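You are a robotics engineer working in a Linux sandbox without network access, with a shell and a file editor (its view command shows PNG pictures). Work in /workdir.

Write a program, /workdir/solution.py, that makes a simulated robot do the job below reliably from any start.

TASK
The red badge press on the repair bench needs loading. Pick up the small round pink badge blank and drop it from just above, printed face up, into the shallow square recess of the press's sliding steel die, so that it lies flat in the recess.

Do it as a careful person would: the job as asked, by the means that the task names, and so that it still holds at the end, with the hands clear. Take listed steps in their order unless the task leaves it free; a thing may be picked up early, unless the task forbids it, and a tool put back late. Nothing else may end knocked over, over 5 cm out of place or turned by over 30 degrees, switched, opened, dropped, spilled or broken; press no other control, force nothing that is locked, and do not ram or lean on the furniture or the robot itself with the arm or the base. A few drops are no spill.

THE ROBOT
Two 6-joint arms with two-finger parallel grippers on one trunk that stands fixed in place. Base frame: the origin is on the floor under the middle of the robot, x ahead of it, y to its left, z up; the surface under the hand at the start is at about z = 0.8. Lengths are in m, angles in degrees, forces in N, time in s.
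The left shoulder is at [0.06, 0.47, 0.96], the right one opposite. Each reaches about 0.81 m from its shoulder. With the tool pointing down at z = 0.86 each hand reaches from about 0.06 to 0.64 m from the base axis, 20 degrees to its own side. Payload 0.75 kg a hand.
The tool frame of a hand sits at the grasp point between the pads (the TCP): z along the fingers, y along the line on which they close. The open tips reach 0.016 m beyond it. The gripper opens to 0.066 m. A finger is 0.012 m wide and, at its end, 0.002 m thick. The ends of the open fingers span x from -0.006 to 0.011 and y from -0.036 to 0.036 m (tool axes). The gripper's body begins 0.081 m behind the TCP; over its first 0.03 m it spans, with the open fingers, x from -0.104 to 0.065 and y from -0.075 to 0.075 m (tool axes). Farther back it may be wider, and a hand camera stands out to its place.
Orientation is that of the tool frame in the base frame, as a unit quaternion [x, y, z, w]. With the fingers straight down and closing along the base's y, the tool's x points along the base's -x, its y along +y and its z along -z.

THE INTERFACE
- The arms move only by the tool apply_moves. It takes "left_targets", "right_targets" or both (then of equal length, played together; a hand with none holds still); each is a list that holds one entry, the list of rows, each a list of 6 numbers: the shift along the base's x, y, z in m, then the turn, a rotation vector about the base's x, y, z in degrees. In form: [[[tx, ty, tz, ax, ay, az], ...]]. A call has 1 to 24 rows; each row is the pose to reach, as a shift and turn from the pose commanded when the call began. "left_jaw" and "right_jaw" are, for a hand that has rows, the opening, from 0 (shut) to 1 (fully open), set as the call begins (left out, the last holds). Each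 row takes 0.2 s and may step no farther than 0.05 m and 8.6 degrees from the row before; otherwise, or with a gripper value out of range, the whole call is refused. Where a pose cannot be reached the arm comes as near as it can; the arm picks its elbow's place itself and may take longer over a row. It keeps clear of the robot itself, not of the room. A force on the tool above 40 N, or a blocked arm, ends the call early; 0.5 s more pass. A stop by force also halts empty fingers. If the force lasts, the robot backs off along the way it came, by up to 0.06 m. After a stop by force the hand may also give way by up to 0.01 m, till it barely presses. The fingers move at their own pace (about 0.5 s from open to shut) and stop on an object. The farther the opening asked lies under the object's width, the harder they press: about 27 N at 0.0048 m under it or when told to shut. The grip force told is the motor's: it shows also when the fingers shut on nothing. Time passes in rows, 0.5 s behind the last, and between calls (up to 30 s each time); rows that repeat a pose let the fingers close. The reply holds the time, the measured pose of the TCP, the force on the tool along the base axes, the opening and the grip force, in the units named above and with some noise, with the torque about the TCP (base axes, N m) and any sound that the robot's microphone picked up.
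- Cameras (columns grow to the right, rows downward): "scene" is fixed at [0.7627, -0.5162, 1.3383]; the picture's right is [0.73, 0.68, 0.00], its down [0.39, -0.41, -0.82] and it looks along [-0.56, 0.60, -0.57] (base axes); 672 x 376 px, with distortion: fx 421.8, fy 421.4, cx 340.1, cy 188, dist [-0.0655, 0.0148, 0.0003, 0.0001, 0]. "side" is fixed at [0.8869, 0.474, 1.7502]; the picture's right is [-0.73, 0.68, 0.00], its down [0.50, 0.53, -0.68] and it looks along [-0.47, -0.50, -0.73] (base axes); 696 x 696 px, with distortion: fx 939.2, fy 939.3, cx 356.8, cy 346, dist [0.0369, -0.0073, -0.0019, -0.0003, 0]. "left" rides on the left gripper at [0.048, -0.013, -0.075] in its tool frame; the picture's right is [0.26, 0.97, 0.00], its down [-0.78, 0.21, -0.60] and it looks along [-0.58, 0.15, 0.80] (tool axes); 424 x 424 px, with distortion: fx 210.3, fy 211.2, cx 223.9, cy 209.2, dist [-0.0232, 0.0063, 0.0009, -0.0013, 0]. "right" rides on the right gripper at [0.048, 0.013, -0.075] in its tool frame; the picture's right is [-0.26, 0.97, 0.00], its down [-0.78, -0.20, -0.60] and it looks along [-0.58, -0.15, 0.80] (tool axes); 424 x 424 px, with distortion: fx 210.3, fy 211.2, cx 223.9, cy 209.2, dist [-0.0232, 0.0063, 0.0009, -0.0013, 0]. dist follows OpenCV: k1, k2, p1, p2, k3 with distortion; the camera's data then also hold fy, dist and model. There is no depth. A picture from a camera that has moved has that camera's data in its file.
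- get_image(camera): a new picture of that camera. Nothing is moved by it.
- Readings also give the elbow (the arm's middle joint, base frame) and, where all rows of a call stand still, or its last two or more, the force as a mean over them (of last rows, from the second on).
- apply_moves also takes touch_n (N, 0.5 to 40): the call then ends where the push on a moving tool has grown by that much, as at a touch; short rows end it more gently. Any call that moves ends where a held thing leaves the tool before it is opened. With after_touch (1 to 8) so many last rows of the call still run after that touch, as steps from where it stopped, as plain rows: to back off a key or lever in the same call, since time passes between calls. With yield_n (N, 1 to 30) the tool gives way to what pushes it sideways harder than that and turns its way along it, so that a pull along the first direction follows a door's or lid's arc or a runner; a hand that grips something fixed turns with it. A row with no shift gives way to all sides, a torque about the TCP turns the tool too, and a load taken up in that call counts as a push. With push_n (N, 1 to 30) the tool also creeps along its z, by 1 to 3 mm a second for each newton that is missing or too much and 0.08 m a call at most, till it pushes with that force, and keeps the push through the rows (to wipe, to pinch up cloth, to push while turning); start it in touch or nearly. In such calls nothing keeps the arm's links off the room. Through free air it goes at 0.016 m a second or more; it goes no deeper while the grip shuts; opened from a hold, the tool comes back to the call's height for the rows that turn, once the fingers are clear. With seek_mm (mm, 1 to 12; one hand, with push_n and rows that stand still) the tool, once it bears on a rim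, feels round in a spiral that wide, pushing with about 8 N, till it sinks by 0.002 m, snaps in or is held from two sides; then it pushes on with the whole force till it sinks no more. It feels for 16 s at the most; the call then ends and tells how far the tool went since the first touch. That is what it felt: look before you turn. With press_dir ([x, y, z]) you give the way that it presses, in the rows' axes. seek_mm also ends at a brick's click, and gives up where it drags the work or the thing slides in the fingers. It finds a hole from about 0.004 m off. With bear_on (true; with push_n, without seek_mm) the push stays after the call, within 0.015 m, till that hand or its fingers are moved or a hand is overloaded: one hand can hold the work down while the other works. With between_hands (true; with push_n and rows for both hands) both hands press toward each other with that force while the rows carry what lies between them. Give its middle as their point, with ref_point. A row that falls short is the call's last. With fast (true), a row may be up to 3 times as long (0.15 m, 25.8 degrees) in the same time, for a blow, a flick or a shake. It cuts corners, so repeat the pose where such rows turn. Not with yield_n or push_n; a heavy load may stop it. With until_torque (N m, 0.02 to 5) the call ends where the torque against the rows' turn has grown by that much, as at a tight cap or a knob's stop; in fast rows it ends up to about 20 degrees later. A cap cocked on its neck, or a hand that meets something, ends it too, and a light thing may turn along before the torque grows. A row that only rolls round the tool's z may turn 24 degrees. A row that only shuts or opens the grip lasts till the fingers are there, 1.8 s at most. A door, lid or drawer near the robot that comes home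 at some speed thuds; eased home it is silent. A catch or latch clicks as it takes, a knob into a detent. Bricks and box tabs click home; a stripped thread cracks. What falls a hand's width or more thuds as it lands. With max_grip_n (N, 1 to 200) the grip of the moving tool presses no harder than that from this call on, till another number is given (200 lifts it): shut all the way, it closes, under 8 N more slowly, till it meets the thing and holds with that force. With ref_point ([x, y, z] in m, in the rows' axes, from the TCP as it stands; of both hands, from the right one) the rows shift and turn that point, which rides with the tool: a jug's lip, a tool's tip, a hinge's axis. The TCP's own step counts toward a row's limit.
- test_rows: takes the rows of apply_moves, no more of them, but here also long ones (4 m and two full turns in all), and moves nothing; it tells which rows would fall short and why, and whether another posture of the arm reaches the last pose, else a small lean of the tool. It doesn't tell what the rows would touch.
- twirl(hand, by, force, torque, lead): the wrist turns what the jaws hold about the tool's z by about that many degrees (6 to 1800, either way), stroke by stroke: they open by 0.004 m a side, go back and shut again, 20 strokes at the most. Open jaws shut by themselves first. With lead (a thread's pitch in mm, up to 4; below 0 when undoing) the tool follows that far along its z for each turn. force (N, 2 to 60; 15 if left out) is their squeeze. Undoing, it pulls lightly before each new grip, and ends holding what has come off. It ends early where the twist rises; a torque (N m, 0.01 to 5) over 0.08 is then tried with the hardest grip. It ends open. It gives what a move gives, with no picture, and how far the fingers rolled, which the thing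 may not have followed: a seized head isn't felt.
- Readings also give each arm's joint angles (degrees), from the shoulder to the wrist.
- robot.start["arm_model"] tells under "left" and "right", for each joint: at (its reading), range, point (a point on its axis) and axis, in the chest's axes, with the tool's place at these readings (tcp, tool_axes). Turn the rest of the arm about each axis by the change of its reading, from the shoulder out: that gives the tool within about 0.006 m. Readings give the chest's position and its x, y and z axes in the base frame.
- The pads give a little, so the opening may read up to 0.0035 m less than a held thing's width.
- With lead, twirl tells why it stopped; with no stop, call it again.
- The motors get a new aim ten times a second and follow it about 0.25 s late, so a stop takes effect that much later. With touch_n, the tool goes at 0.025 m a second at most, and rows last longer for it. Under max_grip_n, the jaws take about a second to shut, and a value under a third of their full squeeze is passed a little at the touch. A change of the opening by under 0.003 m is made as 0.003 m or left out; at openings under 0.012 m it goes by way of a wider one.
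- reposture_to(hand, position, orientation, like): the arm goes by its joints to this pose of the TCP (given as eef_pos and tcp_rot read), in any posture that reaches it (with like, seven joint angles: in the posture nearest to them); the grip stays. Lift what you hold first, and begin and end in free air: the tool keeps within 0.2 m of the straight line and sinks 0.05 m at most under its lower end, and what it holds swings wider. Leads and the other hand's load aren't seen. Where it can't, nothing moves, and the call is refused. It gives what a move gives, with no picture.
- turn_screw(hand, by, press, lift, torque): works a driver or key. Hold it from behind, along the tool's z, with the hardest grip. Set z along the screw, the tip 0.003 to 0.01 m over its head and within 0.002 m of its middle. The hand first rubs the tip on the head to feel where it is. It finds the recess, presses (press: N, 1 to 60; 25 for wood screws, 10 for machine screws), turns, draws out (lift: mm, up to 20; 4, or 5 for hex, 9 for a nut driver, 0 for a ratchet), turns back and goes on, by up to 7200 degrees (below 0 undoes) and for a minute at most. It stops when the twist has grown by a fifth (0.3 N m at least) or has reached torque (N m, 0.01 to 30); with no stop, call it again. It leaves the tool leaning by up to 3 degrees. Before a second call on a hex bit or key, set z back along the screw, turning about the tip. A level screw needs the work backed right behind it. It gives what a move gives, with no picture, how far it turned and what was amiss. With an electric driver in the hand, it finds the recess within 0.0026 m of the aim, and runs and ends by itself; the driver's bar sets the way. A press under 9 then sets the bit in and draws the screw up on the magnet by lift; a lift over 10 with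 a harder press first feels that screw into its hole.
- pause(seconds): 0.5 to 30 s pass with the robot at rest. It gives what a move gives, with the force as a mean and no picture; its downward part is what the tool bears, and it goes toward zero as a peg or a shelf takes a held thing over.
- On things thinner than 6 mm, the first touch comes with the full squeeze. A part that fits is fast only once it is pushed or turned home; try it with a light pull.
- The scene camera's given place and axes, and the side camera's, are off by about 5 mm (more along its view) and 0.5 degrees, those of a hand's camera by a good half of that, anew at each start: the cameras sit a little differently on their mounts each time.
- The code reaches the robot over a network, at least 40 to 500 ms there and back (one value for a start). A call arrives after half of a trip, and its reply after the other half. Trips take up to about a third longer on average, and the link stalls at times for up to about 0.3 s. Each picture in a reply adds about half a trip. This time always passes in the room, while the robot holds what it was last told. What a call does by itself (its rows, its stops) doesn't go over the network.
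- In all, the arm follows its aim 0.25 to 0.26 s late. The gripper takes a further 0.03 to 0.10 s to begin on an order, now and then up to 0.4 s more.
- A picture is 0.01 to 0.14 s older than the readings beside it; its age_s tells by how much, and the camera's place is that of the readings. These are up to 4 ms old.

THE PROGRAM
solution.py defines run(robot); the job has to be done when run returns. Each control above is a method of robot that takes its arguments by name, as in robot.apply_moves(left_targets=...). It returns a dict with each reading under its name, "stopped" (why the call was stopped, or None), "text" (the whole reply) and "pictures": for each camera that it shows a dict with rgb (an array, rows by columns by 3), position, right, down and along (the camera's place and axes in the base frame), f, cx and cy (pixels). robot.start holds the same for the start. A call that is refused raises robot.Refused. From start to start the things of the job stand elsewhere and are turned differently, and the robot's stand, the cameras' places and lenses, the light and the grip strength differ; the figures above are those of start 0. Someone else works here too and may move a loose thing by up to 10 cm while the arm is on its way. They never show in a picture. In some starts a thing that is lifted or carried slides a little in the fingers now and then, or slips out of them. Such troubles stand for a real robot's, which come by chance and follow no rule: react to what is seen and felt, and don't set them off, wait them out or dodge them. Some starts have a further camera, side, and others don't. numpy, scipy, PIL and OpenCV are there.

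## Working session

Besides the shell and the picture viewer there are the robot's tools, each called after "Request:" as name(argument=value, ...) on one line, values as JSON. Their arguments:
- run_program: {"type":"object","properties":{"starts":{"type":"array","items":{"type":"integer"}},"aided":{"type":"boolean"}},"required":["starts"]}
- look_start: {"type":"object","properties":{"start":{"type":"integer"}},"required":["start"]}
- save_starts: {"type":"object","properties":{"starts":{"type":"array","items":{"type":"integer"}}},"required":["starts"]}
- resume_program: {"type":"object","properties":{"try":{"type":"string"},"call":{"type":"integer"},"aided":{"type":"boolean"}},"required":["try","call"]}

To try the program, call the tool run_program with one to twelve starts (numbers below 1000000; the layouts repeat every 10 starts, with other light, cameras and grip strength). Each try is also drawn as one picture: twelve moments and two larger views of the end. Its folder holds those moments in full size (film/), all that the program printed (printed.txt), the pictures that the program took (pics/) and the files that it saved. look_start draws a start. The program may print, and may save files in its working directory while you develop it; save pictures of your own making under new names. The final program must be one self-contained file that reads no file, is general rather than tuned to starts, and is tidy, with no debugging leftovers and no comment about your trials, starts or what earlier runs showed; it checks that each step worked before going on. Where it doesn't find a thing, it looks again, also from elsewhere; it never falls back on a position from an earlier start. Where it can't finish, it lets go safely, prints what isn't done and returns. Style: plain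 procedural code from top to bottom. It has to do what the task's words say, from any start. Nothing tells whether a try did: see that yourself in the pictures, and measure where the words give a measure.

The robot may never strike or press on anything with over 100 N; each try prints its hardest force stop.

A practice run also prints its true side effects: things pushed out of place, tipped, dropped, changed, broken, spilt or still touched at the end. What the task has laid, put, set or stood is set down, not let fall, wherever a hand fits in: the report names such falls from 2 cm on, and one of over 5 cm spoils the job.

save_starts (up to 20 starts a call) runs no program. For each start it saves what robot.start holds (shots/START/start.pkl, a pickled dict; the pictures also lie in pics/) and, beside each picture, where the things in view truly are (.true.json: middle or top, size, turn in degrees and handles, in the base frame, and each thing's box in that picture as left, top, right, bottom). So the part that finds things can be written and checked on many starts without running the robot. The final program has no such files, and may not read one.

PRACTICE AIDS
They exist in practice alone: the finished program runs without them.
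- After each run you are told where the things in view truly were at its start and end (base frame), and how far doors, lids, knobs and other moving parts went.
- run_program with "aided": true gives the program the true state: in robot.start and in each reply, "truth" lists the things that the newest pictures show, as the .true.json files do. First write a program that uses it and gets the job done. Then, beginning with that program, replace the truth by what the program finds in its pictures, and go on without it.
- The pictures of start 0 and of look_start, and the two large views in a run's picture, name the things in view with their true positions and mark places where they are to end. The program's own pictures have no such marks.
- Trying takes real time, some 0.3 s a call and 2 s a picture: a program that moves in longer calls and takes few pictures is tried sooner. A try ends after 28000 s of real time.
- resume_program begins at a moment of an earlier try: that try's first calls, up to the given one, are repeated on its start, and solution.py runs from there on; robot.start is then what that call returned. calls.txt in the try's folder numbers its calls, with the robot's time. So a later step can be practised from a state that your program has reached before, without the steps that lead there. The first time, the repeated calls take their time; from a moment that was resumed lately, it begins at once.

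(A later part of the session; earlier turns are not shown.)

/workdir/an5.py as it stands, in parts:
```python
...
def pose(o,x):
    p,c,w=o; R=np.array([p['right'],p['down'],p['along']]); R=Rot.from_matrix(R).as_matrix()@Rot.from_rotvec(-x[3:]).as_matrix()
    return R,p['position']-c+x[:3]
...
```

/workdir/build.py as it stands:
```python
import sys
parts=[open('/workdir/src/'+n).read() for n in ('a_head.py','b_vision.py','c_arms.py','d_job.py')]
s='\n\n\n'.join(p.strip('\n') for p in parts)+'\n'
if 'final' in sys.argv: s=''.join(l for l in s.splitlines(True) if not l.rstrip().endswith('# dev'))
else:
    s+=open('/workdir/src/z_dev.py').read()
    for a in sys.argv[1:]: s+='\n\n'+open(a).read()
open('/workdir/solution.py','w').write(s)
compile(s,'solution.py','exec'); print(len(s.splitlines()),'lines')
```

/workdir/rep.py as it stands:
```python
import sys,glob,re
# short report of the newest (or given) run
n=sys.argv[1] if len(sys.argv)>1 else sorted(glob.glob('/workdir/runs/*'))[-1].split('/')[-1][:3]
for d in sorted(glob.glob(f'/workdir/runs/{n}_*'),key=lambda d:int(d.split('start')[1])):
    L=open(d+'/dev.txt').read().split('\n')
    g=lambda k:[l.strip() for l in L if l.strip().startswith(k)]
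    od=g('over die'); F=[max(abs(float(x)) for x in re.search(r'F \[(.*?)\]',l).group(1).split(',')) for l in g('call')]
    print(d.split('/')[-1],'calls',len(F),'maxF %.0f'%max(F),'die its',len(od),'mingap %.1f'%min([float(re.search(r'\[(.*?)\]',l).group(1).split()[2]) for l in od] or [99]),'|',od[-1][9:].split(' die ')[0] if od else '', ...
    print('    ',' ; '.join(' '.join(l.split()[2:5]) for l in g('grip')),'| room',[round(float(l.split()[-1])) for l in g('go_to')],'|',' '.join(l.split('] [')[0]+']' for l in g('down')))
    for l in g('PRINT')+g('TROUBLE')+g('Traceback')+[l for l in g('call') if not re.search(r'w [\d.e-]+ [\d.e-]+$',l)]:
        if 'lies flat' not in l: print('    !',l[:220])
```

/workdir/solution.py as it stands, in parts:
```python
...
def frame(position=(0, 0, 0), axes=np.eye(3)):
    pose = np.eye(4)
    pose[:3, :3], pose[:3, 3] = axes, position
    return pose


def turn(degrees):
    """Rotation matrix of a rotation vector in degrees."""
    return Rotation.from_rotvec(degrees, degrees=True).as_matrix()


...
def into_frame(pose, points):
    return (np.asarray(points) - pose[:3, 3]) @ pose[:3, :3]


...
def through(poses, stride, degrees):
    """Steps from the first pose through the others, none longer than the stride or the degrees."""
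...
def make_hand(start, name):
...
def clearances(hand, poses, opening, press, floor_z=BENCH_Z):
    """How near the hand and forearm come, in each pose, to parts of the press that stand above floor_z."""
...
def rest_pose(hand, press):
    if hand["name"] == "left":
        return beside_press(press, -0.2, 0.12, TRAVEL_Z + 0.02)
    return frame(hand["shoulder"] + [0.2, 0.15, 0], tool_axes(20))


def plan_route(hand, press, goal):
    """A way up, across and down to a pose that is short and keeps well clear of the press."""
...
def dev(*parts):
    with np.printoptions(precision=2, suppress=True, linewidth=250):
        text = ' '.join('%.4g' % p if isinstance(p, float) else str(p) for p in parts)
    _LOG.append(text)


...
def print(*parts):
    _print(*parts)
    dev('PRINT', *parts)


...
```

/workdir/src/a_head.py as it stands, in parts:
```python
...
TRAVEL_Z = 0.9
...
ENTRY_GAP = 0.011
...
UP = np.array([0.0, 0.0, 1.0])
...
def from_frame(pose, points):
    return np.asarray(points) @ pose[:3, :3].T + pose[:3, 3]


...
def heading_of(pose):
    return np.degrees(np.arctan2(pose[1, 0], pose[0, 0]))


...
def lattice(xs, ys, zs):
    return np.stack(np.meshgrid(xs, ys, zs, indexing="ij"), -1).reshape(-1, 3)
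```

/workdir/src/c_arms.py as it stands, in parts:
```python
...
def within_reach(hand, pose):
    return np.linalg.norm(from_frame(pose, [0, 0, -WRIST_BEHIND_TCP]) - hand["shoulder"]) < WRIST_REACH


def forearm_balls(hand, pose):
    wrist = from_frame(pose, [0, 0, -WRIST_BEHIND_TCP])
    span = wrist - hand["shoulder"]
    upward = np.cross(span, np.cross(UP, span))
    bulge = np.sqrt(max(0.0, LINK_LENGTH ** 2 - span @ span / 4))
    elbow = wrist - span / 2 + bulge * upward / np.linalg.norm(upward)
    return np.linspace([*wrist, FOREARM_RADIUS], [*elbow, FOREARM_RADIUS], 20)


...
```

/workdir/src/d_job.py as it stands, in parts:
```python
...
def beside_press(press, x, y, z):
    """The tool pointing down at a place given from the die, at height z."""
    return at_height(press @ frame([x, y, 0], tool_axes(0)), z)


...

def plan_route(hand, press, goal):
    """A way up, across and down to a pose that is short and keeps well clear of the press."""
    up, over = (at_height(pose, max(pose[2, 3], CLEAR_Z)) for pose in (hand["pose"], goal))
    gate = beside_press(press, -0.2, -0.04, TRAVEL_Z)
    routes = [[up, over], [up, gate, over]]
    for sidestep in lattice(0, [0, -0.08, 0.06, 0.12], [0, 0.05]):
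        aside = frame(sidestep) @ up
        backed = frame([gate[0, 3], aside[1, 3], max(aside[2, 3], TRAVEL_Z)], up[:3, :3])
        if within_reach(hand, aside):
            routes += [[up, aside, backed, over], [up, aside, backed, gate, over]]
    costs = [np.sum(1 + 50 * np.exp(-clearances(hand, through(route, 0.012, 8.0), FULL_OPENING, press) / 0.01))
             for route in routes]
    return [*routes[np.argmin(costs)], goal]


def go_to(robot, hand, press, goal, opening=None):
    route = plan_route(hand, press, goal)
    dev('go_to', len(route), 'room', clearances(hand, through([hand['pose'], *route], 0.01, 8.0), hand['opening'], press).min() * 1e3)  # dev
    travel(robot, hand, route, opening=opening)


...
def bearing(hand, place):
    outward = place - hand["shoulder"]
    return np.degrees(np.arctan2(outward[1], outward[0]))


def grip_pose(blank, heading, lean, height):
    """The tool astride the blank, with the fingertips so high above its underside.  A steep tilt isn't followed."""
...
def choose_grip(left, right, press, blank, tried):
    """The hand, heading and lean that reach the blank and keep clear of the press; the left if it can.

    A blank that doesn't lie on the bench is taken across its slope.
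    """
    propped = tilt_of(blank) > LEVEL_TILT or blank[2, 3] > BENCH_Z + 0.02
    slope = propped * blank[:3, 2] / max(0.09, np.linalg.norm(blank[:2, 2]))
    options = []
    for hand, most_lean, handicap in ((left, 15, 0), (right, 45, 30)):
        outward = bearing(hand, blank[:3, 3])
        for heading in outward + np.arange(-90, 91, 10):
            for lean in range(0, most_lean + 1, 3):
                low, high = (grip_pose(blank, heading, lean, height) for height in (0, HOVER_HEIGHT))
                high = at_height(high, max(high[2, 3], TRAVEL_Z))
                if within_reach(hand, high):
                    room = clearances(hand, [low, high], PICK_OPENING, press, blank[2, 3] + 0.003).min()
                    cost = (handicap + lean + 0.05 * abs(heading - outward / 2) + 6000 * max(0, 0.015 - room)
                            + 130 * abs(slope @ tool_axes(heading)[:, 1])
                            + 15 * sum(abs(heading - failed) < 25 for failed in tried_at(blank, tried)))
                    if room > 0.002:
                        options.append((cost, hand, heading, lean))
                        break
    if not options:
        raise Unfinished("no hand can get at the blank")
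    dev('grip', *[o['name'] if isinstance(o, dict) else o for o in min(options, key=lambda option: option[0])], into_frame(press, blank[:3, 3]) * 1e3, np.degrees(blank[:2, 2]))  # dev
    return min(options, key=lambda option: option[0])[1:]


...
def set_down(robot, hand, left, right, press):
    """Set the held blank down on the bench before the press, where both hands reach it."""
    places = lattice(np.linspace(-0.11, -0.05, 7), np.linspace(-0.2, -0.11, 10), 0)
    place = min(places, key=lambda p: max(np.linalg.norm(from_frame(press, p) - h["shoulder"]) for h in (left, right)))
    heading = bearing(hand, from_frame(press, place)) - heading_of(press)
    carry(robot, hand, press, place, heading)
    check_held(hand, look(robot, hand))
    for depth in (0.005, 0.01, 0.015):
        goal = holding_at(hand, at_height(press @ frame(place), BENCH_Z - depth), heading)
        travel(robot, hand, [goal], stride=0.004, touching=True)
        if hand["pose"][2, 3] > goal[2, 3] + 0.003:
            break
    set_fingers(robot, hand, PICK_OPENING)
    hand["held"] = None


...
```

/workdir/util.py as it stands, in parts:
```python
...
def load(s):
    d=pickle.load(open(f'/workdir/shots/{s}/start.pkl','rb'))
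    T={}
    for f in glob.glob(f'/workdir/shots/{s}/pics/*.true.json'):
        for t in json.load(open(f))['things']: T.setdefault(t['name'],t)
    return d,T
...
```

```bash
cd /workdir && cat > t28.py <<'E'
from util import *
import pickle,re,glob,sys
exec(open('solution.py').read())
d,T=load(0)
for run in sorted(glob.glob('runs/026_start*')):
    V=pickle.load(open(run+'/views.pkl','rb')); txt=open(run+'/dev.txt').read()
    m=re.search(r'rough press \[(.*?)\] (\S+)',txt); P=frame(np.array(m.group(1).split(),float)/1e3,turn([0,0,float(m.group(2))]))
    L=make_hand(d,'left'); L['pose']=V[0]['tool']
    route=plan_route(L,P,rest_pose(L,P)); ps=[L['pose']]+through([L['pose'],*route],0.01,8)
    cl=clearances(L,ps,0.066,P)
    print(run[-3:],(into_frame(P,L['pose'][:3,3])*1e3).round(),len(route),(cl[:14]*1e3).round())
E
python t28.py
```

```text
112 [-141.  -25.  212.] 4 [ 31.  31.  33.  37.  42.  48.  54.  61.  69.  76.  84.  93. 101. 110.]
113 [-98.  63. 153.] 4 [-8. -8.  1. 10. 19. 26. 32. 38. 45. 52. 60. 68. 76. 85.]
114 [-56. 124. 192.] 5 [-12. -12.  -3.   6.  11.  12.  13.  13.  14.  19.  27.  35.  42.  50.]
115 [-101.   83.  281.] 5 [ 3.  3. 10. 16. 18. 21. 24. 27. 36. 45. 54. 55. 56. 58.]
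116 [-81.  15. 153.] 4 [-4. -4.  3. 11. 18. 26. 34. 41. 49. 58. 66. 75. 84. 93.]
117 [-41. 156. 178.] 5 [-5. -5. -5.  5.  7.  7.  8.  8. 10. 14. 19. 26. 34. 42.]
118 [-166.   -2.  240.] 5 [ 17.  17.  25.  32.  40.  49.  57.  66.  74.  81.  85.  92.  96. 100.]
119 [-109.   18.  152.] 3 [17. 17. 21. 26. 31. 32. 34. 38. 41. 44. 48. 53. 57. 61.]
120 [-129.  -21.  231.] 4 [27. 27. 28. 29. 31. 35. 40. 46. 52. 59. 67. 75. 83. 92.]
121 [-96.  77. 272.] 5 [-9. -9. -2.  6. 10. 12. 15. 17. 27. 35. 42. 43. 45. 46.]
122 [-78.  30. 154.] 4 [-15. -15.  -6.   2.  10.  18.  26.  35.  44.  53.  62.  71.  80.  90.]
123 [-103.   70.  262.] 5 [-20. -20. -10.  -1.   8.  13.  15.  17.  19.  21.  30.  39.  48.  58.]
```

```bash
cd /workdir && cp -r src src_bak3 && python - <<'E'
import re
p='src/c_arms.py'; s=open(p).read()
s=s.replace('''def forearm_balls(hand, pose):''','''def leaned_to_reach(hand, pose):
    """The pose, its wrist leaning toward the shoulder by as little as brings it within reach."""
    axis = np.cross(pose[:3, 3] - hand["shoulder"], UP)
    leaned = [frame(pose[:3, 3], turn(lean * axis / np.linalg.norm(axis)) @ pose[:3, :3]) for lean in range(0, 31, 3)]
    return next((option for option in leaned if within_reach(hand, option)), pose)


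def forearm_balls(hand, pose):''')
open(p,'w').write(s)
p='src/d_job.py'; s=open(p).read()
s=s.replace('''    gate = beside_press(press, -0.2, -0.04, TRAVEL_Z)
''','''    gate = leaned_to_reach(hand, beside_press(press, -0.2, -0.04, TRAVEL_Z))
''')
s=s.replace('''    route = plan_route(hand, press, goal)
''','''    route = plan_route(hand, press, leaned_to_reach(hand, goal))
''')
s=s.replace('''def plan_route(hand, press, goal):''','''def relay_place(left, right, press):
    """The place before the press, given from the die, that both hands reach best."""
    return min(lattice(-0.11, np.linspace(-0.2, -0.11, 10), 0),
               key=lambda place: max(np.linalg.norm(from_frame(press, place) - hand["shoulder"])
                                     for hand in (left, right)))


def plan_route(hand, press, goal):''')
s=s.replace('''    places = lattice(np.linspace(-0.11, -0.05, 7), np.linspace(-0.2, -0.11, 10), 0)
    place = min(places, key=lambda p: max(np.linalg.norm(from_frame(press, p) - h["shoulder"]) for h in (left, right)))
''','''    place = relay_place(left, right, press)
''')
s=s.replace('''    options = []
    for hand, most_lean, handicap in ((left, 15, 0), (right, 45, 30)):
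        outward = bearing(hand, blank[:3, 3])
        for heading in outward + np.arange(-90, 91, 10):
            for lean in range(0, most_lean + 1, 3):
''','''    brought_over = np.linalg.norm((into_frame(press, blank[:3, 3]) - relay_place(left, right, press))[:2]) < 0.025
    loading_leans = [lean for lean in range(0, 28 if brought_over else 16, 3)
                     if within_reach(left, grip_pose(press, heading_of(press), lean, ENTRY_GAP))]
    options = []
    for hand, leans, handicap in ((left, loading_leans, 0), (right, range(0, 46, 3), 30)):
        outward = bearing(hand, blank[:3, 3])
        for heading in outward + np.arange(-90, 91, 10):
            for lean in leans:
''')
s=s.replace('''    A blank that doesn't lie on the bench is taken across its slope.
''','''    The left hand keeps its lean at the die, so it leans far only if the blank can't be brought nearer.
    A blank that doesn't lie on the bench is taken across its slope.
''')
open(p,'w').write(s)
open('exp/short.py','w').write('WRIST_REACH = 0.548\n')
E
python build.py exp/short.py; diff -r src src_bak3
```

```text
1141 lines
diff -r src/c_arms.py src_bak3/c_arms.py
142,148d141
< def leaned_to_reach(hand, pose):
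<     """The pose, its wrist leaning toward the shoulder by as little as brings it within reach."""
<     axis = np.cross(pose[:3, 3] - hand["shoulder"], UP)
<     leaned = [frame(pose[:3, 3], turn(lean * axis / np.linalg.norm(axis)) @ pose[:3, :3]) for lean in range(0, 31, 3)]
<     return next((option for option in leaned if within_reach(hand, option)), pose)
< 
< 
diff -r src/d_job.py src_bak3/d_job.py
14,20d13
< def relay_place(left, right, press):
<     """The place before the press, given from the die, that both hands reach best."""
<     return min(lattice(-0.11, np.linspace(-0.2, -0.11, 10), 0),
<                key=lambda place: max(np.linalg.norm(from_frame(press, place) - hand["shoulder"])
<                                      for hand in (left, right)))
< 
< 
24c17
<     gate = leaned_to_reach(hand, beside_press(press, -0.2, -0.04, TRAVEL_Z))
---
>     gate = beside_press(press, -0.2, -0.04, TRAVEL_Z)
37c30
<     route = plan_route(hand, press, leaned_to_reach(hand, goal))
---
>     route = plan_route(hand, press, goal)
151d143
<     The left hand keeps its lean at the die, so it leans far only if the blank can't be brought nearer.
156,158d147
<     brought_over = np.linalg.norm((into_frame(press, blank[:3, 3]) - relay_place(left, right, press))[:2]) < 0.025
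<     loading_leans = [lean for lean in range(0, 28 if brought_over else 16, 3)
<                      if within_reach(left, grip_pose(press, heading_of(press), lean, ENTRY_GAP))]
160c149
<     for hand, leans, handicap in ((left, loading_leans, 0), (right, range(0, 46, 3), 30)):
---
>     for hand, most_lean, handicap in ((left, 15, 0), (right, 45, 30)):
163c152
<             for lean in leans:
---
>             for lean in range(0, most_lean + 1, 3):
277c266,267
<     place = relay_place(left, right, press)
---
>     places = lattice(np.linspace(-0.11, -0.05, 7), np.linspace(-0.2, -0.11, 10), 0)
>     place = min(places, key=lambda p: max(np.linalg.norm(from_frame(press, p) - h["shoulder"]) for h in (left, right)))
```

Request:
run_program(starts=[19,29,39,49,14,24], aided=true)

```text
start 19: the program ran to its end; ended at 117 s after 60 calls; force stops 0; side effects: none; picture: runs/027_start19/film.png
truly, at the start (base frame, m): badge blank middle [0.503, -0.177, 0.802], turned -148.0 degrees; badge press die cup top [0.46, 0.06, 0.837], turned 0.0 degrees; badge press ram middle [0.46, 0.175, 0.9], slid to 0.0 (shut 0.0, open 0.029); badge press lever middle [0.46, 0.139, 1.139], turned to -0.0 degrees (shut 0.0, open 55.0); badge press die middle [0.46, 0.055, 0.829], slid to 0.0 (shut 0.0, open 0.115); badge press middle [0.46, 0.14, 0.895], turned 0.0 degrees; flat batteries tray middle [0.61, 0.045, 0.808], turned -90.0 degrees; solder reel middle [0.61, 0.18, 0.813], turned -90.0 degrees; battery tester bay spring middle [0.595, -0.096, 0.827], slid to -0.0 (shut 0.0, open 0.003); battery tester test button middle [0.62, -0.134, 0.829], slid to -0.0 (shut 0.0, open 0.002); battery tester middle [0.635, -0.115, 0.816], turned -90.0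 degrees; yellow patch cable middle [0.651, -0.31, 0.804]; pedal board middle [0.63, 0.32, 0.81], turned -95.0 degrees; brass tip cleaner middle [0.72, 0.16, 0.815], turned -90.0 degrees; battery middle [0.74, 0.051, 0.811], turned -90.0 degrees; battery middle [0.74, 0.017, 0.811], turned -90.0 degrees
truly, at the end (base frame, m): badge blank middle [0.46, 0.059, 0.839], turned -76.0 degrees; badge press die cup top [0.46, 0.06, 0.837], turned 0.0 degrees; badge press ram middle [0.46, 0.175, 0.9], slid to 0.0 (shut 0.0, open 0.029); badge press middle [0.46, 0.14, 0.895], turned 0.0 degrees; badge press die middle [0.46, 0.055, 0.829], slid to 0.0 (shut 0.0, open 0.115); badge press lever middle [0.46, 0.139, 1.139], turned to -0.0 degrees (shut 0.0, open 55.0); solder reel middle [0.61, 0.18, 0.813], turned -90.0 degrees; flat batteries tray middle [0.61, 0.045, 0.808], turned -90.0 degrees; pedal board middle [0.63, 0.32, 0.81], turned -95.0 degrees; yellow patch cable middle [0.651, -0.31, 0.804]; battery tester bay spring middle [0.595, -0.096, 0.827], slid to -0.0 (shut 0.0, open 0.003); battery tester test button middle [0.62, -0.134, 0.829], slid to -0.0 (shut 0.0, open 0.002); grey patch cable middle [0.651, -0.46, 0.804]
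truly, parts that move: badge press ram slides from 0 (shut) to 29 (open) mm: 0 at the start, 0 to 0 on the way, 0 at the end; badge press lever turns from 0 (shut) to 55 (open) degrees: -0 at the start, -0 to -0 on the way, -0 at the end; badge press die slides from 0 (shut) to 115 (open) mm: 0 at the start, 0 to 0 on the way, 0 at the end; battery tester bay spring slides from 0 (shut) to 3 (open) mm: -0 at the start, -0 to -0 on the way, -0 at the end; battery tester test button slides from 0 (shut) to 2 (open) mm: -0 at the start, -0 to -0 on the way, -0 at the end
The blank lies flat in the die's recess, printed face up.

start 29: the program ran to its end; ended at 93 s after 54 calls; force stops 0; side effects: none; picture: runs/027_start29/film.png
truly, at the start (base frame, m): badge blank middle [0.503, -0.177, 0.802], turned -148.0 degrees; badge press die cup top [0.46, 0.06, 0.837], turned 0.0 degrees; badge press lever middle [0.46, 0.139, 1.139], turned to -0.0 degrees (shut 0.0, open 55.0); badge press ram middle [0.46, 0.175, 0.9], slid to 0.0 (shut 0.0, open 0.029); badge press middle [0.46, 0.14, 0.895], turned 0.0 degrees; badge press die middle [0.46, 0.055, 0.829], slid to 0.0 (shut 0.0, open 0.115); flat batteries tray middle [0.61, 0.045, 0.808], turned -90.0 degrees; solder reel middle [0.61, 0.18, 0.813], turned -90.0 degrees; battery tester bay spring middle [0.595, -0.096, 0.827], slid to -0.0 (shut 0.0, open 0.003); battery tester test button middle [0.62, -0.134, 0.829], slid to -0.0 (shut 0.0, open 0.002); battery tester middle [0.635, -0.115, 0.816], turned -90.0 degrees; pedal board middle [0.63, 0.32, 0.81], turned -95.0 degrees; brass tip cleaner middle [0.72, 0.16, 0.815], turned -90.0 degrees
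truly, at the end (base frame, m): badge blank middle [0.46, 0.06, 0.839], turned -77.0 degrees; badge press die cup top [0.46, 0.06, 0.837], turned 0.0 degrees; badge press ram middle [0.46, 0.175, 0.9], slid to 0.0 (shut 0.0, open 0.029); badge press middle [0.46, 0.14, 0.895], turned 0.0 degrees; badge press die middle [0.46, 0.055, 0.829], slid to 0.0 (shut 0.0, open 0.115); badge press lever middle [0.46, 0.139, 1.139], turned to -0.0 degrees (shut 0.0, open 55.0); solder reel middle [0.61, 0.18, 0.813], turned -90.0 degrees; flat batteries tray middle [0.61, 0.045, 0.808], turned -90.0 degrees; pedal board middle [0.63, 0.32, 0.81], turned -95.0 degrees; yellow patch cable middle [0.651, -0.31, 0.804]; battery tester bay spring middle [0.595, -0.096, 0.827], slid to -0.0 (shut 0.0, open 0.003); battery tester test button middle [0.62, -0.134, 0.829], slid to -0.0 (shut 0.0, open 0.002); grey patch cable middle [0.651, -0.46, 0.804]
truly, parts that move: badge press lever turns from 0 (shut) to 55 (open) degrees: -0 at the start, -0 to -0 on the way, -0 at the end; badge press ram slides from 0 (shut) to 29 (open) mm: 0 at the start, 0 to 0 on the way, 0 at the end; badge press die slides from 0 (shut) to 115 (open) mm: 0 at the start, 0 to 0 on the way, 0 at the end; battery tester bay spring slides from 0 (shut) to 3 (open) mm: -0 at the start, -0 to -0 on the way, -0 at the end; battery tester test button slides from 0 (shut) to 2 (open) mm: -0 at the start, -0 to -0 on the way, -0 at the end
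The blank lies flat in the die's recess, printed face up.

start 39: the program ran to its end; ended at 97 s after 56 calls; force stops 0; side effects: none; picture: runs/027_start39/film.png
truly, at the start (base frame, m): badge blank middle [0.503, -0.177, 0.802], turned -148.0 degrees; badge press die cup top [0.46, 0.06, 0.837], turned 0.0 degrees; badge press ram middle [0.46, 0.175, 0.9], slid to 0.0 (shut 0.0, open 0.029); badge press lever middle [0.46, 0.139, 1.139], turned to -0.0 degrees (shut 0.0, open 55.0); badge press middle [0.46, 0.14, 0.895], turned 0.0 degrees; badge press die middle [0.46, 0.055, 0.829], slid to 0.0 (shut 0.0, open 0.115); solder reel middle [0.61, 0.18, 0.813], turned -90.0 degrees; flat batteries tray middle [0.61, 0.045, 0.808], turned -90.0 degrees; battery tester bay spring middle [0.595, -0.096, 0.827], slid to -0.0 (shut 0.0, open 0.003); battery tester test button middle [0.62, -0.134, 0.829], slid to -0.0 (shut 0.0, open 0.002); battery tester middle [0.635, -0.115, 0.816], turned -90.0 degrees; yellow patch cable middle [0.651, -0.31, 0.804]; brass tip cleaner middle [0.72, 0.16, 0.815], turned -90.0 degrees
truly, at the end (base frame, m): badge blank middle [0.46, 0.06, 0.839], turned -75.0 degrees; badge press die cup top [0.46, 0.06, 0.837], turned 0.0 degrees; badge press ram middle [0.46, 0.175, 0.9], slid to 0.0 (shut 0.0, open 0.029); badge press middle [0.46, 0.14, 0.895], turned 0.0 degrees; badge press die middle [0.46, 0.055, 0.829], slid to 0.0 (shut 0.0, open 0.115); badge press lever middle [0.46, 0.139, 1.139], turned to -0.0 degrees (shut 0.0, open 55.0); solder reel middle [0.61, 0.18, 0.813], turned -90.0 degrees; flat batteries tray middle [0.61, 0.045, 0.808], turned -90.0 degrees; pedal board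 middle [0.63, 0.32, 0.81], turned -95.0 degrees; yellow patch cable middle [0.651, -0.31, 0.804]; battery tester bay spring middle [0.595, -0.096, 0.827], slid to -0.0 (shut 0.0, open 0.003); battery tester test button middle [0.62, -0.134, 0.829], slid to -0.0 (shut 0.0, open 0.002); grey patch cable middle [0.651, -0.46, 0.804]
truly, parts that move: badge press ram slides from 0 (shut) to 29 (open) mm: 0 at the start, 0 to 0 on the way, 0 at the end; badge press lever turns from 0 (shut) to 55 (open) degrees: -0 at the start, -0 to -0 on the way, -0 at the end; badge press die slides from 0 (shut) to 115 (open) mm: 0 at the start, 0 to 0 on the way, 0 at the end; battery tester bay spring slides from 0 (shut) to 3 (open) mm: -0 at the start, -0 to -0 on the way, -0 at the end; battery tester test button slides from 0 (shut) to 2 (open) mm: -0 at the start, -0 to -0 on the way, -0 at the end
The blank lies flat in the die's recess, printed face up.

start 49: the program ran to its end; ended at 99 s after 56 calls; force stops 0; side effects: none; picture: runs/027_start49/film.png
truly, at the start (base frame, m): badge blank middle [0.503, -0.177, 0.802], turned -148.0 degrees; badge press die cup top [0.46, 0.06, 0.837], turned 0.0 degrees; badge press ram middle [0.46, 0.175, 0.9], slid to 0.0 (shut 0.0, open 0.029); badge press lever middle [0.46, 0.139, 1.139], turned to -0.0 degrees (shut 0.0, open 55.0); badge press die middle [0.46, 0.055, 0.829], slid to 0.0 (shut 0.0, open 0.115); badge press middle [0.46, 0.14, 0.895], turned 0.0 degrees; flat batteries tray middle [0.61, 0.045, 0.808], turned -90.0 degrees; solder reel middle [0.61, 0.18, 0.813], turned -90.0 degrees; battery tester bay spring middle [0.595, -0.096, 0.827], slid to -0.0 (shut 0.0,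 open 0.003); battery tester test button middle [0.62, -0.134, 0.829], slid to -0.0 (shut 0.0, open 0.002); battery tester middle [0.635, -0.115, 0.816], turned -90.0 degrees; pedal board middle [0.63, 0.32, 0.81], turned -95.0 degrees; brass tip cleaner middle [0.72, 0.16, 0.815], turned -90.0 degrees; yellow patch cable middle [0.651, -0.31, 0.804]; battery middle [0.74, 0.051, 0.811], turned -90.0 degrees; battery middle [0.74, 0.017, 0.811], turned -90.0 degrees
truly, at the end (base frame, m): badge blank middle [0.459, 0.06, 0.839], turned -76.0 degrees; badge press die cup top [0.46, 0.06, 0.837], turned 0.0 degrees; badge press ram middle [0.46, 0.175, 0.9], slid to 0.0 (shut 0.0, open 0.029); badge press middle [0.46, 0.14, 0.895], turned 0.0 degrees; badge press die middle [0.46, 0.055, 0.829], slid to 0.0 (shut 0.0, open 0.115); badge press lever middle [0.46, 0.139, 1.139], turned to -0.0 degrees (shut 0.0, open 55.0); solder reel middle [0.61, 0.18, 0.813], turned -90.0 degrees; flat batteries tray middle [0.61, 0.045, 0.808], turned -90.0 degrees; pedal board middle [0.63, 0.32, 0.81], turned -95.0 degrees; yellow patch cable middle [0.651, -0.31, 0.804]; battery tester bay spring middle [0.595, -0.096, 0.827], slid to -0.0 (shut 0.0, open 0.003); battery tester test button middle [0.62, -0.134, 0.829], slid to -0.0 (shut 0.0, open 0.002); grey patch cable middle [0.651, -0.46, 0.804]
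truly, parts that move: badge press ram slides from 0 (shut) to 29 (open) mm: 0 at the start, 0 to 0 on the way, 0 at the end; badge press lever turns from 0 (shut) to 55 (open) degrees: -0 at the start, -0 to -0 on the way, -0 at the end; badge press die slides from 0 (shut) to 115 (open) mm: 0 at the start, 0 to 0 on the way, 0 at the end; battery tester bay spring slides from 0 (shut) to 3 (open) mm: -0 at the start, -0 to -0 on the way, -0 at the end; battery tester test button slides from 0 (shut) to 2 (open) mm: -0 at the start, -0 to -0 on the way, -0 at the end
The blank lies flat in the die's recess, printed face up.

start 14: the program ran to its end; ended at 111 s after 59 calls; force stops 0; side effects: none; picture: runs/027_start14/film.png
truly, at the start (base frame, m): badge blank middle [0.51, -0.015, 0.802], turned -116.0 degrees; badge press die cup top [0.46, 0.11, 0.837], turned 0.0 degrees; badge press ram middle [0.46, 0.225, 0.9], slid to 0.0 (shut 0.0, open 0.029); badge press lever middle [0.46, 0.189, 1.139], turned to -0.0 degrees (shut 0.0, open 55.0); badge press middle [0.46, 0.19, 0.895], turned 0.0 degrees; badge press die middle [0.46, 0.105, 0.829], slid to 0.0 (shut 0.0, open 0.115); solder reel middle [0.61, 0.23, 0.813], turned -90.0 degrees; battery tester bay spring middle [0.595, -0.046, 0.827], slid to -0.0 (shut 0.0, open 0.003); battery tester test button middle [0.62, -0.084, 0.829], slid to -0.0 (shut 0.0, open 0.002); flat batteries tray middle [0.61, 0.095, 0.808], turned -90.0 degrees; battery tester middle [0.635, -0.065, 0.816], turned -90.0 degrees; pedal board middle [0.63, 0.37, 0.81], turned -95.0 degrees; yellow patch cable middle [0.651, -0.26, 0.804]; brass tip cleaner middle [0.72, 0.21, 0.815], turned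 -90.0 degrees
truly, at the end (base frame, m): badge blank middle [0.46, 0.11, 0.839], turned -48.0 degrees; badge press die cup top [0.46, 0.11, 0.837], turned 0.0 degrees; badge press ram middle [0.46, 0.225, 0.9], slid to 0.0 (shut 0.0, open 0.029); badge press middle [0.46, 0.19, 0.895], turned 0.0 degrees; badge press die middle [0.46, 0.105, 0.829], slid to 0.0 (shut 0.0, open 0.115); badge press lever middle [0.46, 0.189, 1.139], turned to -0.0 degrees (shut 0.0, open 55.0); solder reel middle [0.61, 0.23, 0.813], turned -90.0 degrees; flat batteries tray middle [0.61, 0.095, 0.808], turned -90.0 degrees; pedal board middle [0.63, 0.37, 0.81], turned -95.0 degrees; yellow patch cable middle [0.651, -0.26, 0.804]; grey patch cable middle [0.651, -0.41, 0.804]; battery tester bay spring middle [0.595, -0.046, 0.827], slid to -0.0 (shut 0.0, open 0.003); battery tester test button middle [0.62, -0.084, 0.829], slid to -0.0 (shut 0.0, open 0.002)
truly, parts that move: badge press ram slides from 0 (shut) to 29 (open) mm: 0 at the start, 0 to 0 on the way, 0 at the end; badge press lever turns from 0 (shut) to 55 (open) degrees: -0 at the start, -0 to -0 on the way, -0 at the end; badge press die slides from 0 (shut) to 115 (open) mm: 0 at the start, 0 to 0 on the way, 0 at the end; battery tester bay spring slides from 0 (shut) to 3 (open) mm: -0 at the start, -0 to -0 on the way, -0 at the end; battery tester test button slides from 0 (shut) to 2 (open) mm: -0 at the start, -0 to -0 on the way, -0 at the end
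The blank lies flat in the die's recess, printed face up.

start 24: the program ran to its end; ended at 102 s after 55 calls; force stops 0; side effects: none; picture: runs/027_start24/film.png
truly, at the start (base frame, m): badge blank middle [0.51, -0.015, 0.802], turned -116.0 degrees; badge press die cup top [0.46, 0.11, 0.837], turned 0.0 degrees; badge press lever middle [0.46, 0.189, 1.139], turned to -0.0 degrees (shut 0.0, open 55.0); badge press ram middle [0.46, 0.225, 0.9], slid to 0.0 (shut 0.0, open 0.029); badge press middle [0.46, 0.19, 0.895], turned 0.0 degrees; field recorder battery lid middle [0.613, -0.79, 0.836], turned to -0.0 degrees (shut 0.0, open 110.0); badge press die middle [0.46, 0.105, 0.829], slid to 0.0 (shut 0.0, open 0.115); cassette middle [0.62, -0.61, 0.804], turned -98.0 degrees; field recorder middle [0.682, -0.79, 0.816], turned -90.0 degrees; field recorder power button middle [0.712, -0.76, 0.835], slid to -0.0 (shut 0.0, open 0.002); field recorder rec button middle [0.712, -0.79, 0.835], slid to -0.0 (shut 0.0, open 0.002); field recorder play button middle [0.712, -0.82, 0.835], slid to -0.0 (shut 0.0, open 0.002); solder reel middle [0.61, 0.23, 0.813], turned -90.0 degrees; cassette middle [0.73, -0.6, 0.804], turned -84.0 degrees; flat batteries tray middle [0.61, 0.095, 0.808], turned -90.0 degrees
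truly, at the end (base frame, m): badge blank middle [0.46, 0.11, 0.839], turned -56.0 degrees; badge press die cup top [0.46, 0.11, 0.837], turned 0.0 degrees; badge press ram middle [0.46, 0.225, 0.9], slid to 0.0 (shut 0.0, open 0.029); badge press middle [0.46, 0.19, 0.895], turned 0.0 degrees; badge press die middle [0.46, 0.105, 0.829], slid to 0.0 (shut 0.0, open 0.115); badge press lever middle [0.46, 0.189, 1.139], turned to -0.0 degrees (shut 0.0, open 55.0); solder reel middle [0.61, 0.23, 0.813], turned -90.0 degrees; flat batteries tray middle [0.61, 0.095, 0.808], turned -90.0 degrees; pedal board middle [0.63, 0.37, 0.81], turned -95.0 degrees; yellow patch cable middle [0.651, -0.26, 0.804]; grey patch cable middle [0.651, -0.41, 0.804]; battery tester test button middle [0.62, -0.084, 0.829], slid to -0.0 (shut 0.0, open 0.002)
truly, parts that move: badge press lever turns from 0 (shut) to 55 (open) degrees: -0 at the start, -0 to -0 on the way, -0 at the end; badge press ram slides from 0 (shut) to 29 (open) mm: 0 at the start, 0 to 0 on the way, 0 at the end; field recorder battery lid turns from 0 (shut) to 110 (open) degrees: -0 at the start, -0 to -0 on the way, -0 at the end; badge press die slides from 0 (shut) to 115 (open) mm: 0 at the start, 0 to 0 on the way, 0 at the end; field recorder power button slides from 0 (shut) to 2 (open) mm: -0 at the start, -0 to -0 on the way, -0 at the end; field recorder rec button slides from 0 (shut) to 2 (open) mm: -0 at the start, -0 to -0 on the way, -0 at the end; field recorder play button slides from 0 (shut) to 2 (open) mm: -0 at the start, -0 to -0 on the way, -0 at the end; battery tester test button slides from 0 (shut) to 2 (open) mm: -0 at the start, -0 to -0 on the way, -0 at the end
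The blank lies flat in the die's recess, printed face up.
```

```bash
cd /workdir; python rep.py 027 | cut -c1-220; grep -h "share" runs/027_*/dev.txt | awk '{print $2}' | sort -n | head -8
```

```text
027_start14 calls 33 maxF 14 die its 4 mingap 4.1 | [-0.14  0.17  4.07] tilt 0.405 | lies [-0.07  0.11 -2.79] [-0.05  0.14]
     right 34.61 30 ; left -48.51 9 | room [188, 0, 37, 45, 35, 76, 33, 13] | down [ 0.48 -0.48 -0.49] down [-0.06  0.11  0.4 ]
027_start19 calls 33 maxF 17 die its 7 mingap 2.3 | [ 0.22 -0.14  4.02] tilt 1.374 | lies [ 0.35 -0.65 -2.9 ] [-0.16  0.09]
     right 12.98 3 ; left -30.47 18 | room [245, 21, 31, 35, 131, 74, 32, 9] | down [0.25 0.57 0.12] down [-0.15  1.29 -0.1 ]
027_start24 calls 31 maxF 15 die its 4 mingap 2.8 | [-0.21 -0.18  2.76] tilt 0.9023 | lies [-0.02 -0.11 -2.87] [-0.04  0.15]
     right 45.29 36 ; left -48.49 9 | room [382, -5, 35, 45, 26, 78, 33, 11] | down [ 1.79  0.14 -0.01] down [-1.46 -0.17  0.26]
027_start29 calls 30 maxF 19 die its 3 mingap 3.9 | [ 0.23 -0.01  3.92] tilt 1.005 | lies [ 0.08 -0.12 -3.05] [-0.15  0.1 ]
     right 14.19 3 ; left -30.61 18 | room [195, 9, 33, 40, 119, 76, 33, 11] | down [ 0.74  0.34 -0.25] down [ 0.44 -0.38  0.1 ]
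027_start39 calls 31 maxF 15 die its 5 mingap 3.0 | [ 0.32 -0.15  2.99] tilt 1.504 | lies [ 0.56 -0.3  -2.88] [-0.07 -0.05]
     right 12.58 3 ; left -30.32 18 | room [241, 2, 31, 46, 134, 74, 30, 10] | down [0.07 0.2  0.48] down [-0.16 -0.47 -0.18]
027_start49 calls 31 maxF 19 die its 5 mingap 3.8 | [ 0.3  -0.2   3.82] tilt 1.633 | lies [-0.04  0.2  -2.93] [-0.18 -0.09]
     right 13.8 3 ; left -30.49 18 | room [182, 23, 32, 35, 123, 76, 32, 9] | down [0.64 0.29 0.03] down [ 0.85  0.3  -0.76]
0.7368
0.7455
0.7586
0.7636
0.7671
0.7679
0.807
0.8133
```

```bash
cd /workdir && for f in runs/0{15,16,17,18,19,20,24,25,26,27}_start*/dev.txt; do if grep -q "no longer in the hand" $f; then echo "== $f"; grep -E "^grip|left the tool|no longer|  over die" $f | grep -v PRINT.*stopped | cut -c1-130 | awk '/over die/{n++; next} {if(n) print "   over die x" n; n=0; print}'; fi; done 2>/dev/null | head -120; ls runs | cut -c1-3 | uniq -c | tr '\n' ' '
```

```text
== runs/015_start12/dev.txt
grip 30.11 0.1484 right 15.69 0
   call 25 t 45.3 F [-5.6, -5.7, -2.3] w 0 18 stopped in row 14 (right hand): the held thing left the tool; the commanded pose is 
PRINT Trying again: the blank is no longer in the hand.
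grip 30.07 0.1125 right 22.92 0
grip 0.07854 0.01984 left -33.14 0
== runs/016_start33/dev.txt
grip 10.84 0.01783 left -63.44 9
   over die x8
grip 2.641 0.017 left -75.64 0
   over die x2
   call 62 t 91.1 F [1.0, 0.0, 0.6] w 0 22.4 stopped in row 4 (left hand): the held thing left the tool; the commanded pose is now
PRINT Trying again: the blank is no longer in the hand.
== runs/024_start100/dev.txt
grip 30.18 right 12.84 0 [  69.88 -311.97  -36.49] [0. 0.]
   call 25 t 41.9 F [5.7, 4.7, 0.5] w 0 25.7 stopped in row 5 (right hand): the held thing left the tool; the commanded pose is no
PRINT Trying again: the blank is no longer in the hand.
grip 30.14 right 14.49 0 [  52.94 -306.78  -36.52] [-1.16 -0.69]
grip 0.07557 left -33.02 0 [-108.85 -105.82  -37.46] [-0.62 -0.46]
grip 0.0278 left -31.11 0 [-127.1   -39.6   -37.83] [0.91 1.14]
   over die x1
   call 62 t 109.1 F [0.7, -0.5, 0.9] w 0 25.4 stopped in row 10 (left hand): the held thing left the tool; the commanded pose is 
PRINT Trying again: the blank is no longer in the hand.
grip 86.75 left 3.062 0 [-9.34 -0.86  3.05] [ 5.82 -0.07]
== runs/024_start102/dev.txt
grip 30.11 right 15.63 0 [  75.55 -274.99  -38.67] [0. 0.]
   call 25 t 41.8 F [0.8, 0.1, -0.1] w 0 25.2 stopped in row 6 (right hand): the held thing left the tool; the commanded pose is n
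PRINT Trying again: the blank is no longer in the hand.
grip 30.07 right 17.39 0 [  46.72 -274.73  -40.03] [-0.79 -0.07]
   call 41 t 62.5 F [-4.3, -4.5, -1.0] w 0 26 stopped in row 15 (right hand): the held thing left the tool; the commanded pose is 
PRINT Trying again: the blank is no longer in the hand.
grip 30.15 right 26.09 0 [ -66.45 -274.67  -40.4 ] [-1.57 -0.35]
grip 0.06999 left -32.8 0 [-107.71 -106.4   -41.97] [-1.27 -0.33]
== runs/024_start110/dev.txt
grip 30.17 right 13.14 0 [  65.46 -309.8   -35.74] [0. 0.]
   call 21 t 47.6 F [-0.9, 0.2, 0.5] w 0 25.9 stopped in row 16 (right hand): the held thing left the tool; the commanded pose is 
PRINT Trying again: the blank is no longer in the hand.
grip 30.11 right 24.33 0 [ -60.1  -301.23  -35.64] [-1.79 -0.61]
grip 0.07748 left -33.1 0 [-108.92 -109.35  -37.  ] [-1.43 -0.63]
== runs/024_start111/dev.txt
grip 30.21 right 21.67 0 [ -44.48 -209.49  -38.42] [0. 0.]
grip 0.09454 left -33.78 0 [-109.42 -119.96  -38.66] [-0.72  0.18]
   call 41 t 80.7 F [0.6, -1.3, -0.1] w 0 25.6 stopped in row 11 (left hand): the held thing left the tool; the commanded pose is 
PRINT Trying again: the blank is no longer in the hand.
grip 0.9831 left -10.68 0 [-112.9   -60.21  -35.79] [4.   1.81]
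   over die x6
grip 74.86 left -5.882 0 [ 1.43 -0.85  0.48] [ 4.1  -0.79]
== runs/026_start119/dev.txt
grip 30.17 right 13.06 0 [  45.9  -244.05  -36.01] [0. 0.]
grip 6.014 left -30.56 6 [-108.22 -110.14  -38.87] [-0.77  1.81]
   call 46 t 92.5 F [7.5, -8.0, 2.0] w 0 26.2 stopped in row 21 (left hand): the held thing left the tool; the commanded pose is n
PRINT Trying again: the blank is no longer in the hand.
grip 17.57 left -0.8144 0 [-65.49  -5.56 -21.33] [1.74 0.09]
== runs/026_start122/dev.txt
grip 30.1 right 16.12 0 [  71.35 -272.09  -38.42] [0. 0.]
   call 24 t 51 F [2.8, 5.1, 1.9] w 0 15.2 stopped in row 6 (right hand): the held thing left the tool; the commanded pose is now 
PRINT Trying again: the blank is no longer in the hand.
grip 6.137 left -35.47 6 [-108.06 -173.01  -41.87] [-1.3  -0.59]
      1 002       1 003       2 004       1 005       1 006       1 007       1 008       2 010       1 011       2 012       5 013       6 014      12 015       3 016       6 020       5 021       4 022       6 023      11 024       4 025      12 026       6 027 
```

```bash
cd /workdir && grep -n "" runs/024_start111/dev.txt | sed -n '/no longer/,$p' | grep -vE "VIEW|share" | cut -c1-200 | tail -75
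```

```text
89:   call 44 t 85.5 F [2.4, -5.0, -0.2] w 0.0562 0.1  
91:grip 0.9831 left -10.68 0 [-112.9   -60.21  -35.79] [4.   1.81]
92:go_to 3 room 33.87
93:   call 46 t 88.8 F [4.2, -7.8, 0.6] w 0.0562 0.1  
94:follow left 5 at [299.7  55.7 857.6] miss [0.93 0.14 0.63] q [-0.12  0.02 -0.17  0.03  0.18  0.12] drv [ 0.  1.  1.  1. -1. -1.] sag [ 0.23 -0.54 -1.19 -0.53  0.67  0.44] slk [0.1  1.17 0.41 0.08 0
96:  blank [296.41  54.05 807.42] [3.7  2.37] miss [ 3.9  -0.22  1.45] [-0.55 -0.26  0.26]
97:   call 48 t 91.2 F [-1.9, 1.7, -1.3] w 0.0562 0.1  
99:  blank [296.15  54.07 807.38] [3.92 2.4 ] miss [1.73 0.13 1.38] [-0.24  0.04  0.01]
100:   call 50 t 93.8 F [-1.4, 2.2, -3.1] w 0.0562 0  
101:follow left 4 at [301.8  53.5 828.6] miss [-0.39  0.73 -0.52] q [ 0.09 -0.13  0.33 -0.25 -0.27  0.31] drv [ 0.29  1.    1.    1.   -1.   -1.  ] sag [ 0.13 -0.55 -1.48 -0.65  1.02  0.61] slk [0.1  
103:  blank [298.92  55.27 807.79] [3.79 2.22] miss [ 2.34  1.86 -0.1 ] [ 0.27 -0.35  0.12]
104:   call 52 t 96 F [-3.8, 5.1, -1.5] w 0.0562 0.1  
106:  blank [298.75  55.27 807.85] [3.67 2.21] miss [-0.17  0.35 -0.23] [ 0.04 -0.46 -0.33]
107:   call 54 t 98.5 F [0.3, 0.5, 0.3] w 0.0563 0.6  
108:follow left 3 at [304.3  55.1 819.2] miss [-1.08 -0.17 -1.6 ] q [ 0.21  0.05  0.24 -0.24 -0.36 -0.03] drv [ 1.    1.    1.   -1.   -1.   -0.18] sag [ 0.21 -0.7  -1.08 -0.64  0.64  0.52] slk [0.11 
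110:  down [-0.14  0.31  0.32] [ 0.04 -0.2  -0.34]
111:   call 56 t 100.7 F [0.9, -1.9, 1.5] w 0.0371 33.1  
112:   call 57 t 102.9 F [8.4, -14.7, -0.3] w 0.0371 33.2  
113:follow left 4 at [304.5  53.9 838. ] miss [-0.   0.5  1.2] q [ 0.04 -0.18  0.06 -0.19  0.12  0.37] drv [-0.   -1.   -1.   -0.83  1.    1.  ] sag [ 0.21 -0.7  -1.08 -0.64  0.64  0.52] slk [0.11 1.1
115:  held [ 4.31  0.1  11.63] [0.13 0.11] w 0.0371
116:   call 59 t 107.8 F [-2.7, 3.5, -2.4] w 0.0371 33.5  
117:follow left 15 at [351.2 113.2 868.9] miss [-0.08 -0.81  0.56] q [ 0.11 -0.08  0.02 -0.1  -0.17 -0.09] drv [-1.    1.   -1.   -0.09  1.   -1.  ] sag [ 0.24 -0.82 -1.05 -0.77  0.72  0.76] slk [0.11
119:  held [ 4.33  0.09 11.6 ] [0.1  0.13] w 0.0371
120:  over die [-59.64   0.65  10.55] tilt 4.402 die [405.51 110.   838.44] [-2.45  3.84 -2.27]
121:   call 61 t 111.3 F [-10.4, 9.4, -3.5] w 0.0371 32.9  
122:follow left 8 at [409.8 111.3 864.9] miss [ 1.88 -0.47  0.22] q [-0.19  0.21 -0.42  0.22  0.08 -0.01] drv [-1.  1. -1.  1.  1. -1.] sag [ 0.31 -0.87 -1.03 -0.83  0.61  0.7 ] slk [0.09 1.17 0.44 0.
124:  held [ 4.33  0.09 11.61] [0.09 0.12] w 0.0371
125:  over die [-3.29 -0.88  6.35] tilt 1.264 die [407.32 111.38 842.61] [-3.41  3.46 -2.67]
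126:   call 63 t 113.5 F [-1.0, 2.2, -2.2] w 0.0371 33.3  
128:  held [ 4.33  0.09 11.6 ] [0.07 0.13] w 0.0371
129:  over die [-0.2  -1.82  3.79] tilt 0.5465 die [407.92 111.99 842.73] [-3.33  3.46 -2.67]
130:   call 65 t 116 F [-3.5, 3.7, -1.4] w 0.0371 32.8  
132:  held [ 4.33  0.09 11.61] [0.1  0.14] w 0.0371
133:  over die [-0.88  0.86  4.32] tilt 0.9361 die [407.43 111.87 842.86] [-3.38  3.43 -2.58]
134:   call 67 t 118.3 F [0.5, -0.1, -1.7] w 0.0371 32.9  
136:  held [ 4.33  0.09 11.6 ] [0.09 0.14] w 0.0371
137:  over die [ 0.72 -0.68  4.29] tilt 0.519 die [407.63 111.67 842.95] [-3.35  3.38 -2.69]
138:   call 69 t 120.5 F [-5.4, 3.7, -1.7] w 0.0371 32.6  
140:  held [ 4.33  0.09 11.61] [0.09 0.14] w 0.0371
141:  over die [ 0.3  -0.36  3.79] tilt 0.5502 die [407.77 111.89 842.84] [-3.3   3.33 -2.64]
142:   call 71 t 122.7 F [-2.6, 1.4, -1.3] w 0.0471 0.1  
143:RELEASED [0. 0. 0.]
144:   call 72 t 124.8 F [9.8, -9.1, 1.9] w 0.0471 0.2  
145:follow left 3 at [414.4 111.4 880.6] miss [-0.8  0.7 -0.6] q [-0.02 -0.1   0.3   0.08 -0.09 -0.63] drv [-0.   -1.   -1.   -0.53  1.    1.  ] sag [ 0.2  -0.69 -1.01 -0.67  0.66  0.77] slk [0.15 1.2
148:  lies [ 1.14 -0.81 -3.51] [ 4.13 -0.6 ]
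149:grip 74.86 left -5.882 0 [ 1.43 -0.85  0.48] [ 4.1  -0.79]
150:go_to 3 room 5.39
151:   call 75 t 127.9 F [-6.0, 5.1, -3.7] w 0.0561 0.1  
152:follow left 2 at [416.4 110.  891.1] miss [ 1.31 -2.18  3.37] q [ 0.02 -0.06 -0.57  0.12  0.09 -0.02] drv [ 1.  1. -1. -1.  1. -1.] sag [ 0.18 -0.76 -0.81 -0.62  0.6   0.36] slk [0.15 1.28 0.43 0.
154:  blank [405.11 109.64 843.87] [4.29 3.2 ] miss [-3.52  2.14  4.27] [-4.46 -0.11  0.14]
155:   call 77 t 130.4 F [-5.7, 3.8, -2.0] w 0.0561 0  
156:follow left 2 at [411.2 112.  895.7] miss [ 1.68  0.14 -0.33] q [-0.11  0.18 -0.26 -0.09 -0.    0.23] drv [-1. -1.  1.  1. -1. -1.] sag [ 0.2  -0.8  -1.18 -0.54  0.65  0.34] slk [0.16 1.26 0.54 0.
158:  blank [405.47 108.9  844.03] [3.49 3.45] miss [ 1.31 -0.37 -0.07] [-0.22 -0.91  0.35]
159:   call 79 t 133 F [0.2, -0.3, -2.4] w 0.0561 0.1  
160:follow left 4 at [411.9 109.4 863.2] miss [-1.28  0.36  1.54] q [ 0.12 -0.4   0.4  -0.12 -0.09  0.35] drv [ 1.  1.  1. -1. -1.  1.] sag [ 0.12 -0.68 -1.35 -0.6   0.65  0.5 ] slk [0.2  1.19 0.45 0.
162:  blank [408.1  111.   844.34] [3.32 3.11] miss [1.28 2.33 1.87] [ 0.38 -0.3   0.19]
163:   call 81 t 135.5 F [3.9, -4.5, -0.6] w 0.0561 0  
165:  blank [407.72 110.75 844.32] [3.23 3.32] miss [ 0.28  0.16 -0.24] [ 0.02 -0.73 -0.13]
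166:   call 83 t 137.9 F [11.0, -10.2, 8.0] w 0.0565 1.6  
167:follow left 3 at [411.4 110.  858.8] miss [ 0.76  0.92 -4.71] q [-0.26  0.55 -0.01  0.35 -0.22 -0.57] drv [ 1.  1.  1. -1. -1.  1.] sag [ 0.25 -0.82 -1.16 -0.8   0.48  0.65] slk [0.24 1.05 0.54 0.
169:  down [ 1.69  1.33 -2.96] [ 0.32  0.55 -0.17]
170:   call 85 t 140.4 F [-6.9, 5.5, 1.3] w 0.0561 0  
171:follow left 2 at [412.9 109.8 859.2] miss [-0.04  1.32 -7.34] q [-0.16  0.92 -0.15  0.15  0.04 -0.39] drv [-1.   1.  -1.   1.   0.6 -1. ] sag [ 0.25 -0.82 -1.16 -0.8   0.48  0.65] slk [0.24 1.05 0
173:  down [-0.41  1.99 -3.19] [ 0.42  0.38 -0.17]
174:   call 87 t 142.8 F [0.2, -1.3, 9.4] w 0.0566 1.8  
175:follow left 3 at [413.8 109.2 858.9] miss [-1.69  2.23 -9.87] q [ 0.01  0.89  0.41 -0.15 -0.33 -0.15] drv [-0.48  1.    1.   -0.1  -1.   -1.  ] sag [ 0.25 -0.82 -1.16 -0.8   0.48  0.65] slk [0.24 
177:  down [-0.68  2.44 -3.13] [ 0.74  0.78 -0.19]
178:PRINT Trying again: something keeps the fingers from getting down beside the blank.
179:   call 89 t 145.4 F [2.4, -1.7, 0.2] w 0.0561 0  
180:follow left 4 at [414.5 109.5 880.1] miss [-0.7 -0.3 -0.1] q [-0.01  0.13 -0.2   0.23  0.34 -0.07] drv [-0.   -1.   -1.   -0.58  1.    1.  ] sag [ 0.25 -0.82 -1.16 -0.8   0.48  0.65] slk [0.24 1.0
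183:  lies [ 0.17 -0.86 -2.64] [-0.06 -0.17]
184:go_to 4 room 4.787
185:   call 92 t 152 F [0.8, 0.2, 1.3] w 0.0561 0  
186:follow left 20 at [217.3 237.2 928.3] miss [-2.81  1.76 -8.3 ] q [ 0.37  1.    0.74 -0.15 -0.57  0.43] drv [-1.   -1.    1.   -0.03  1.   -1.  ] sag [ 0.25 -0.74 -1.29 -0.65  0.7   0.6 ] slk [0.24
187:PRINT The blank lies flat in the die's recess, printed face up.
```

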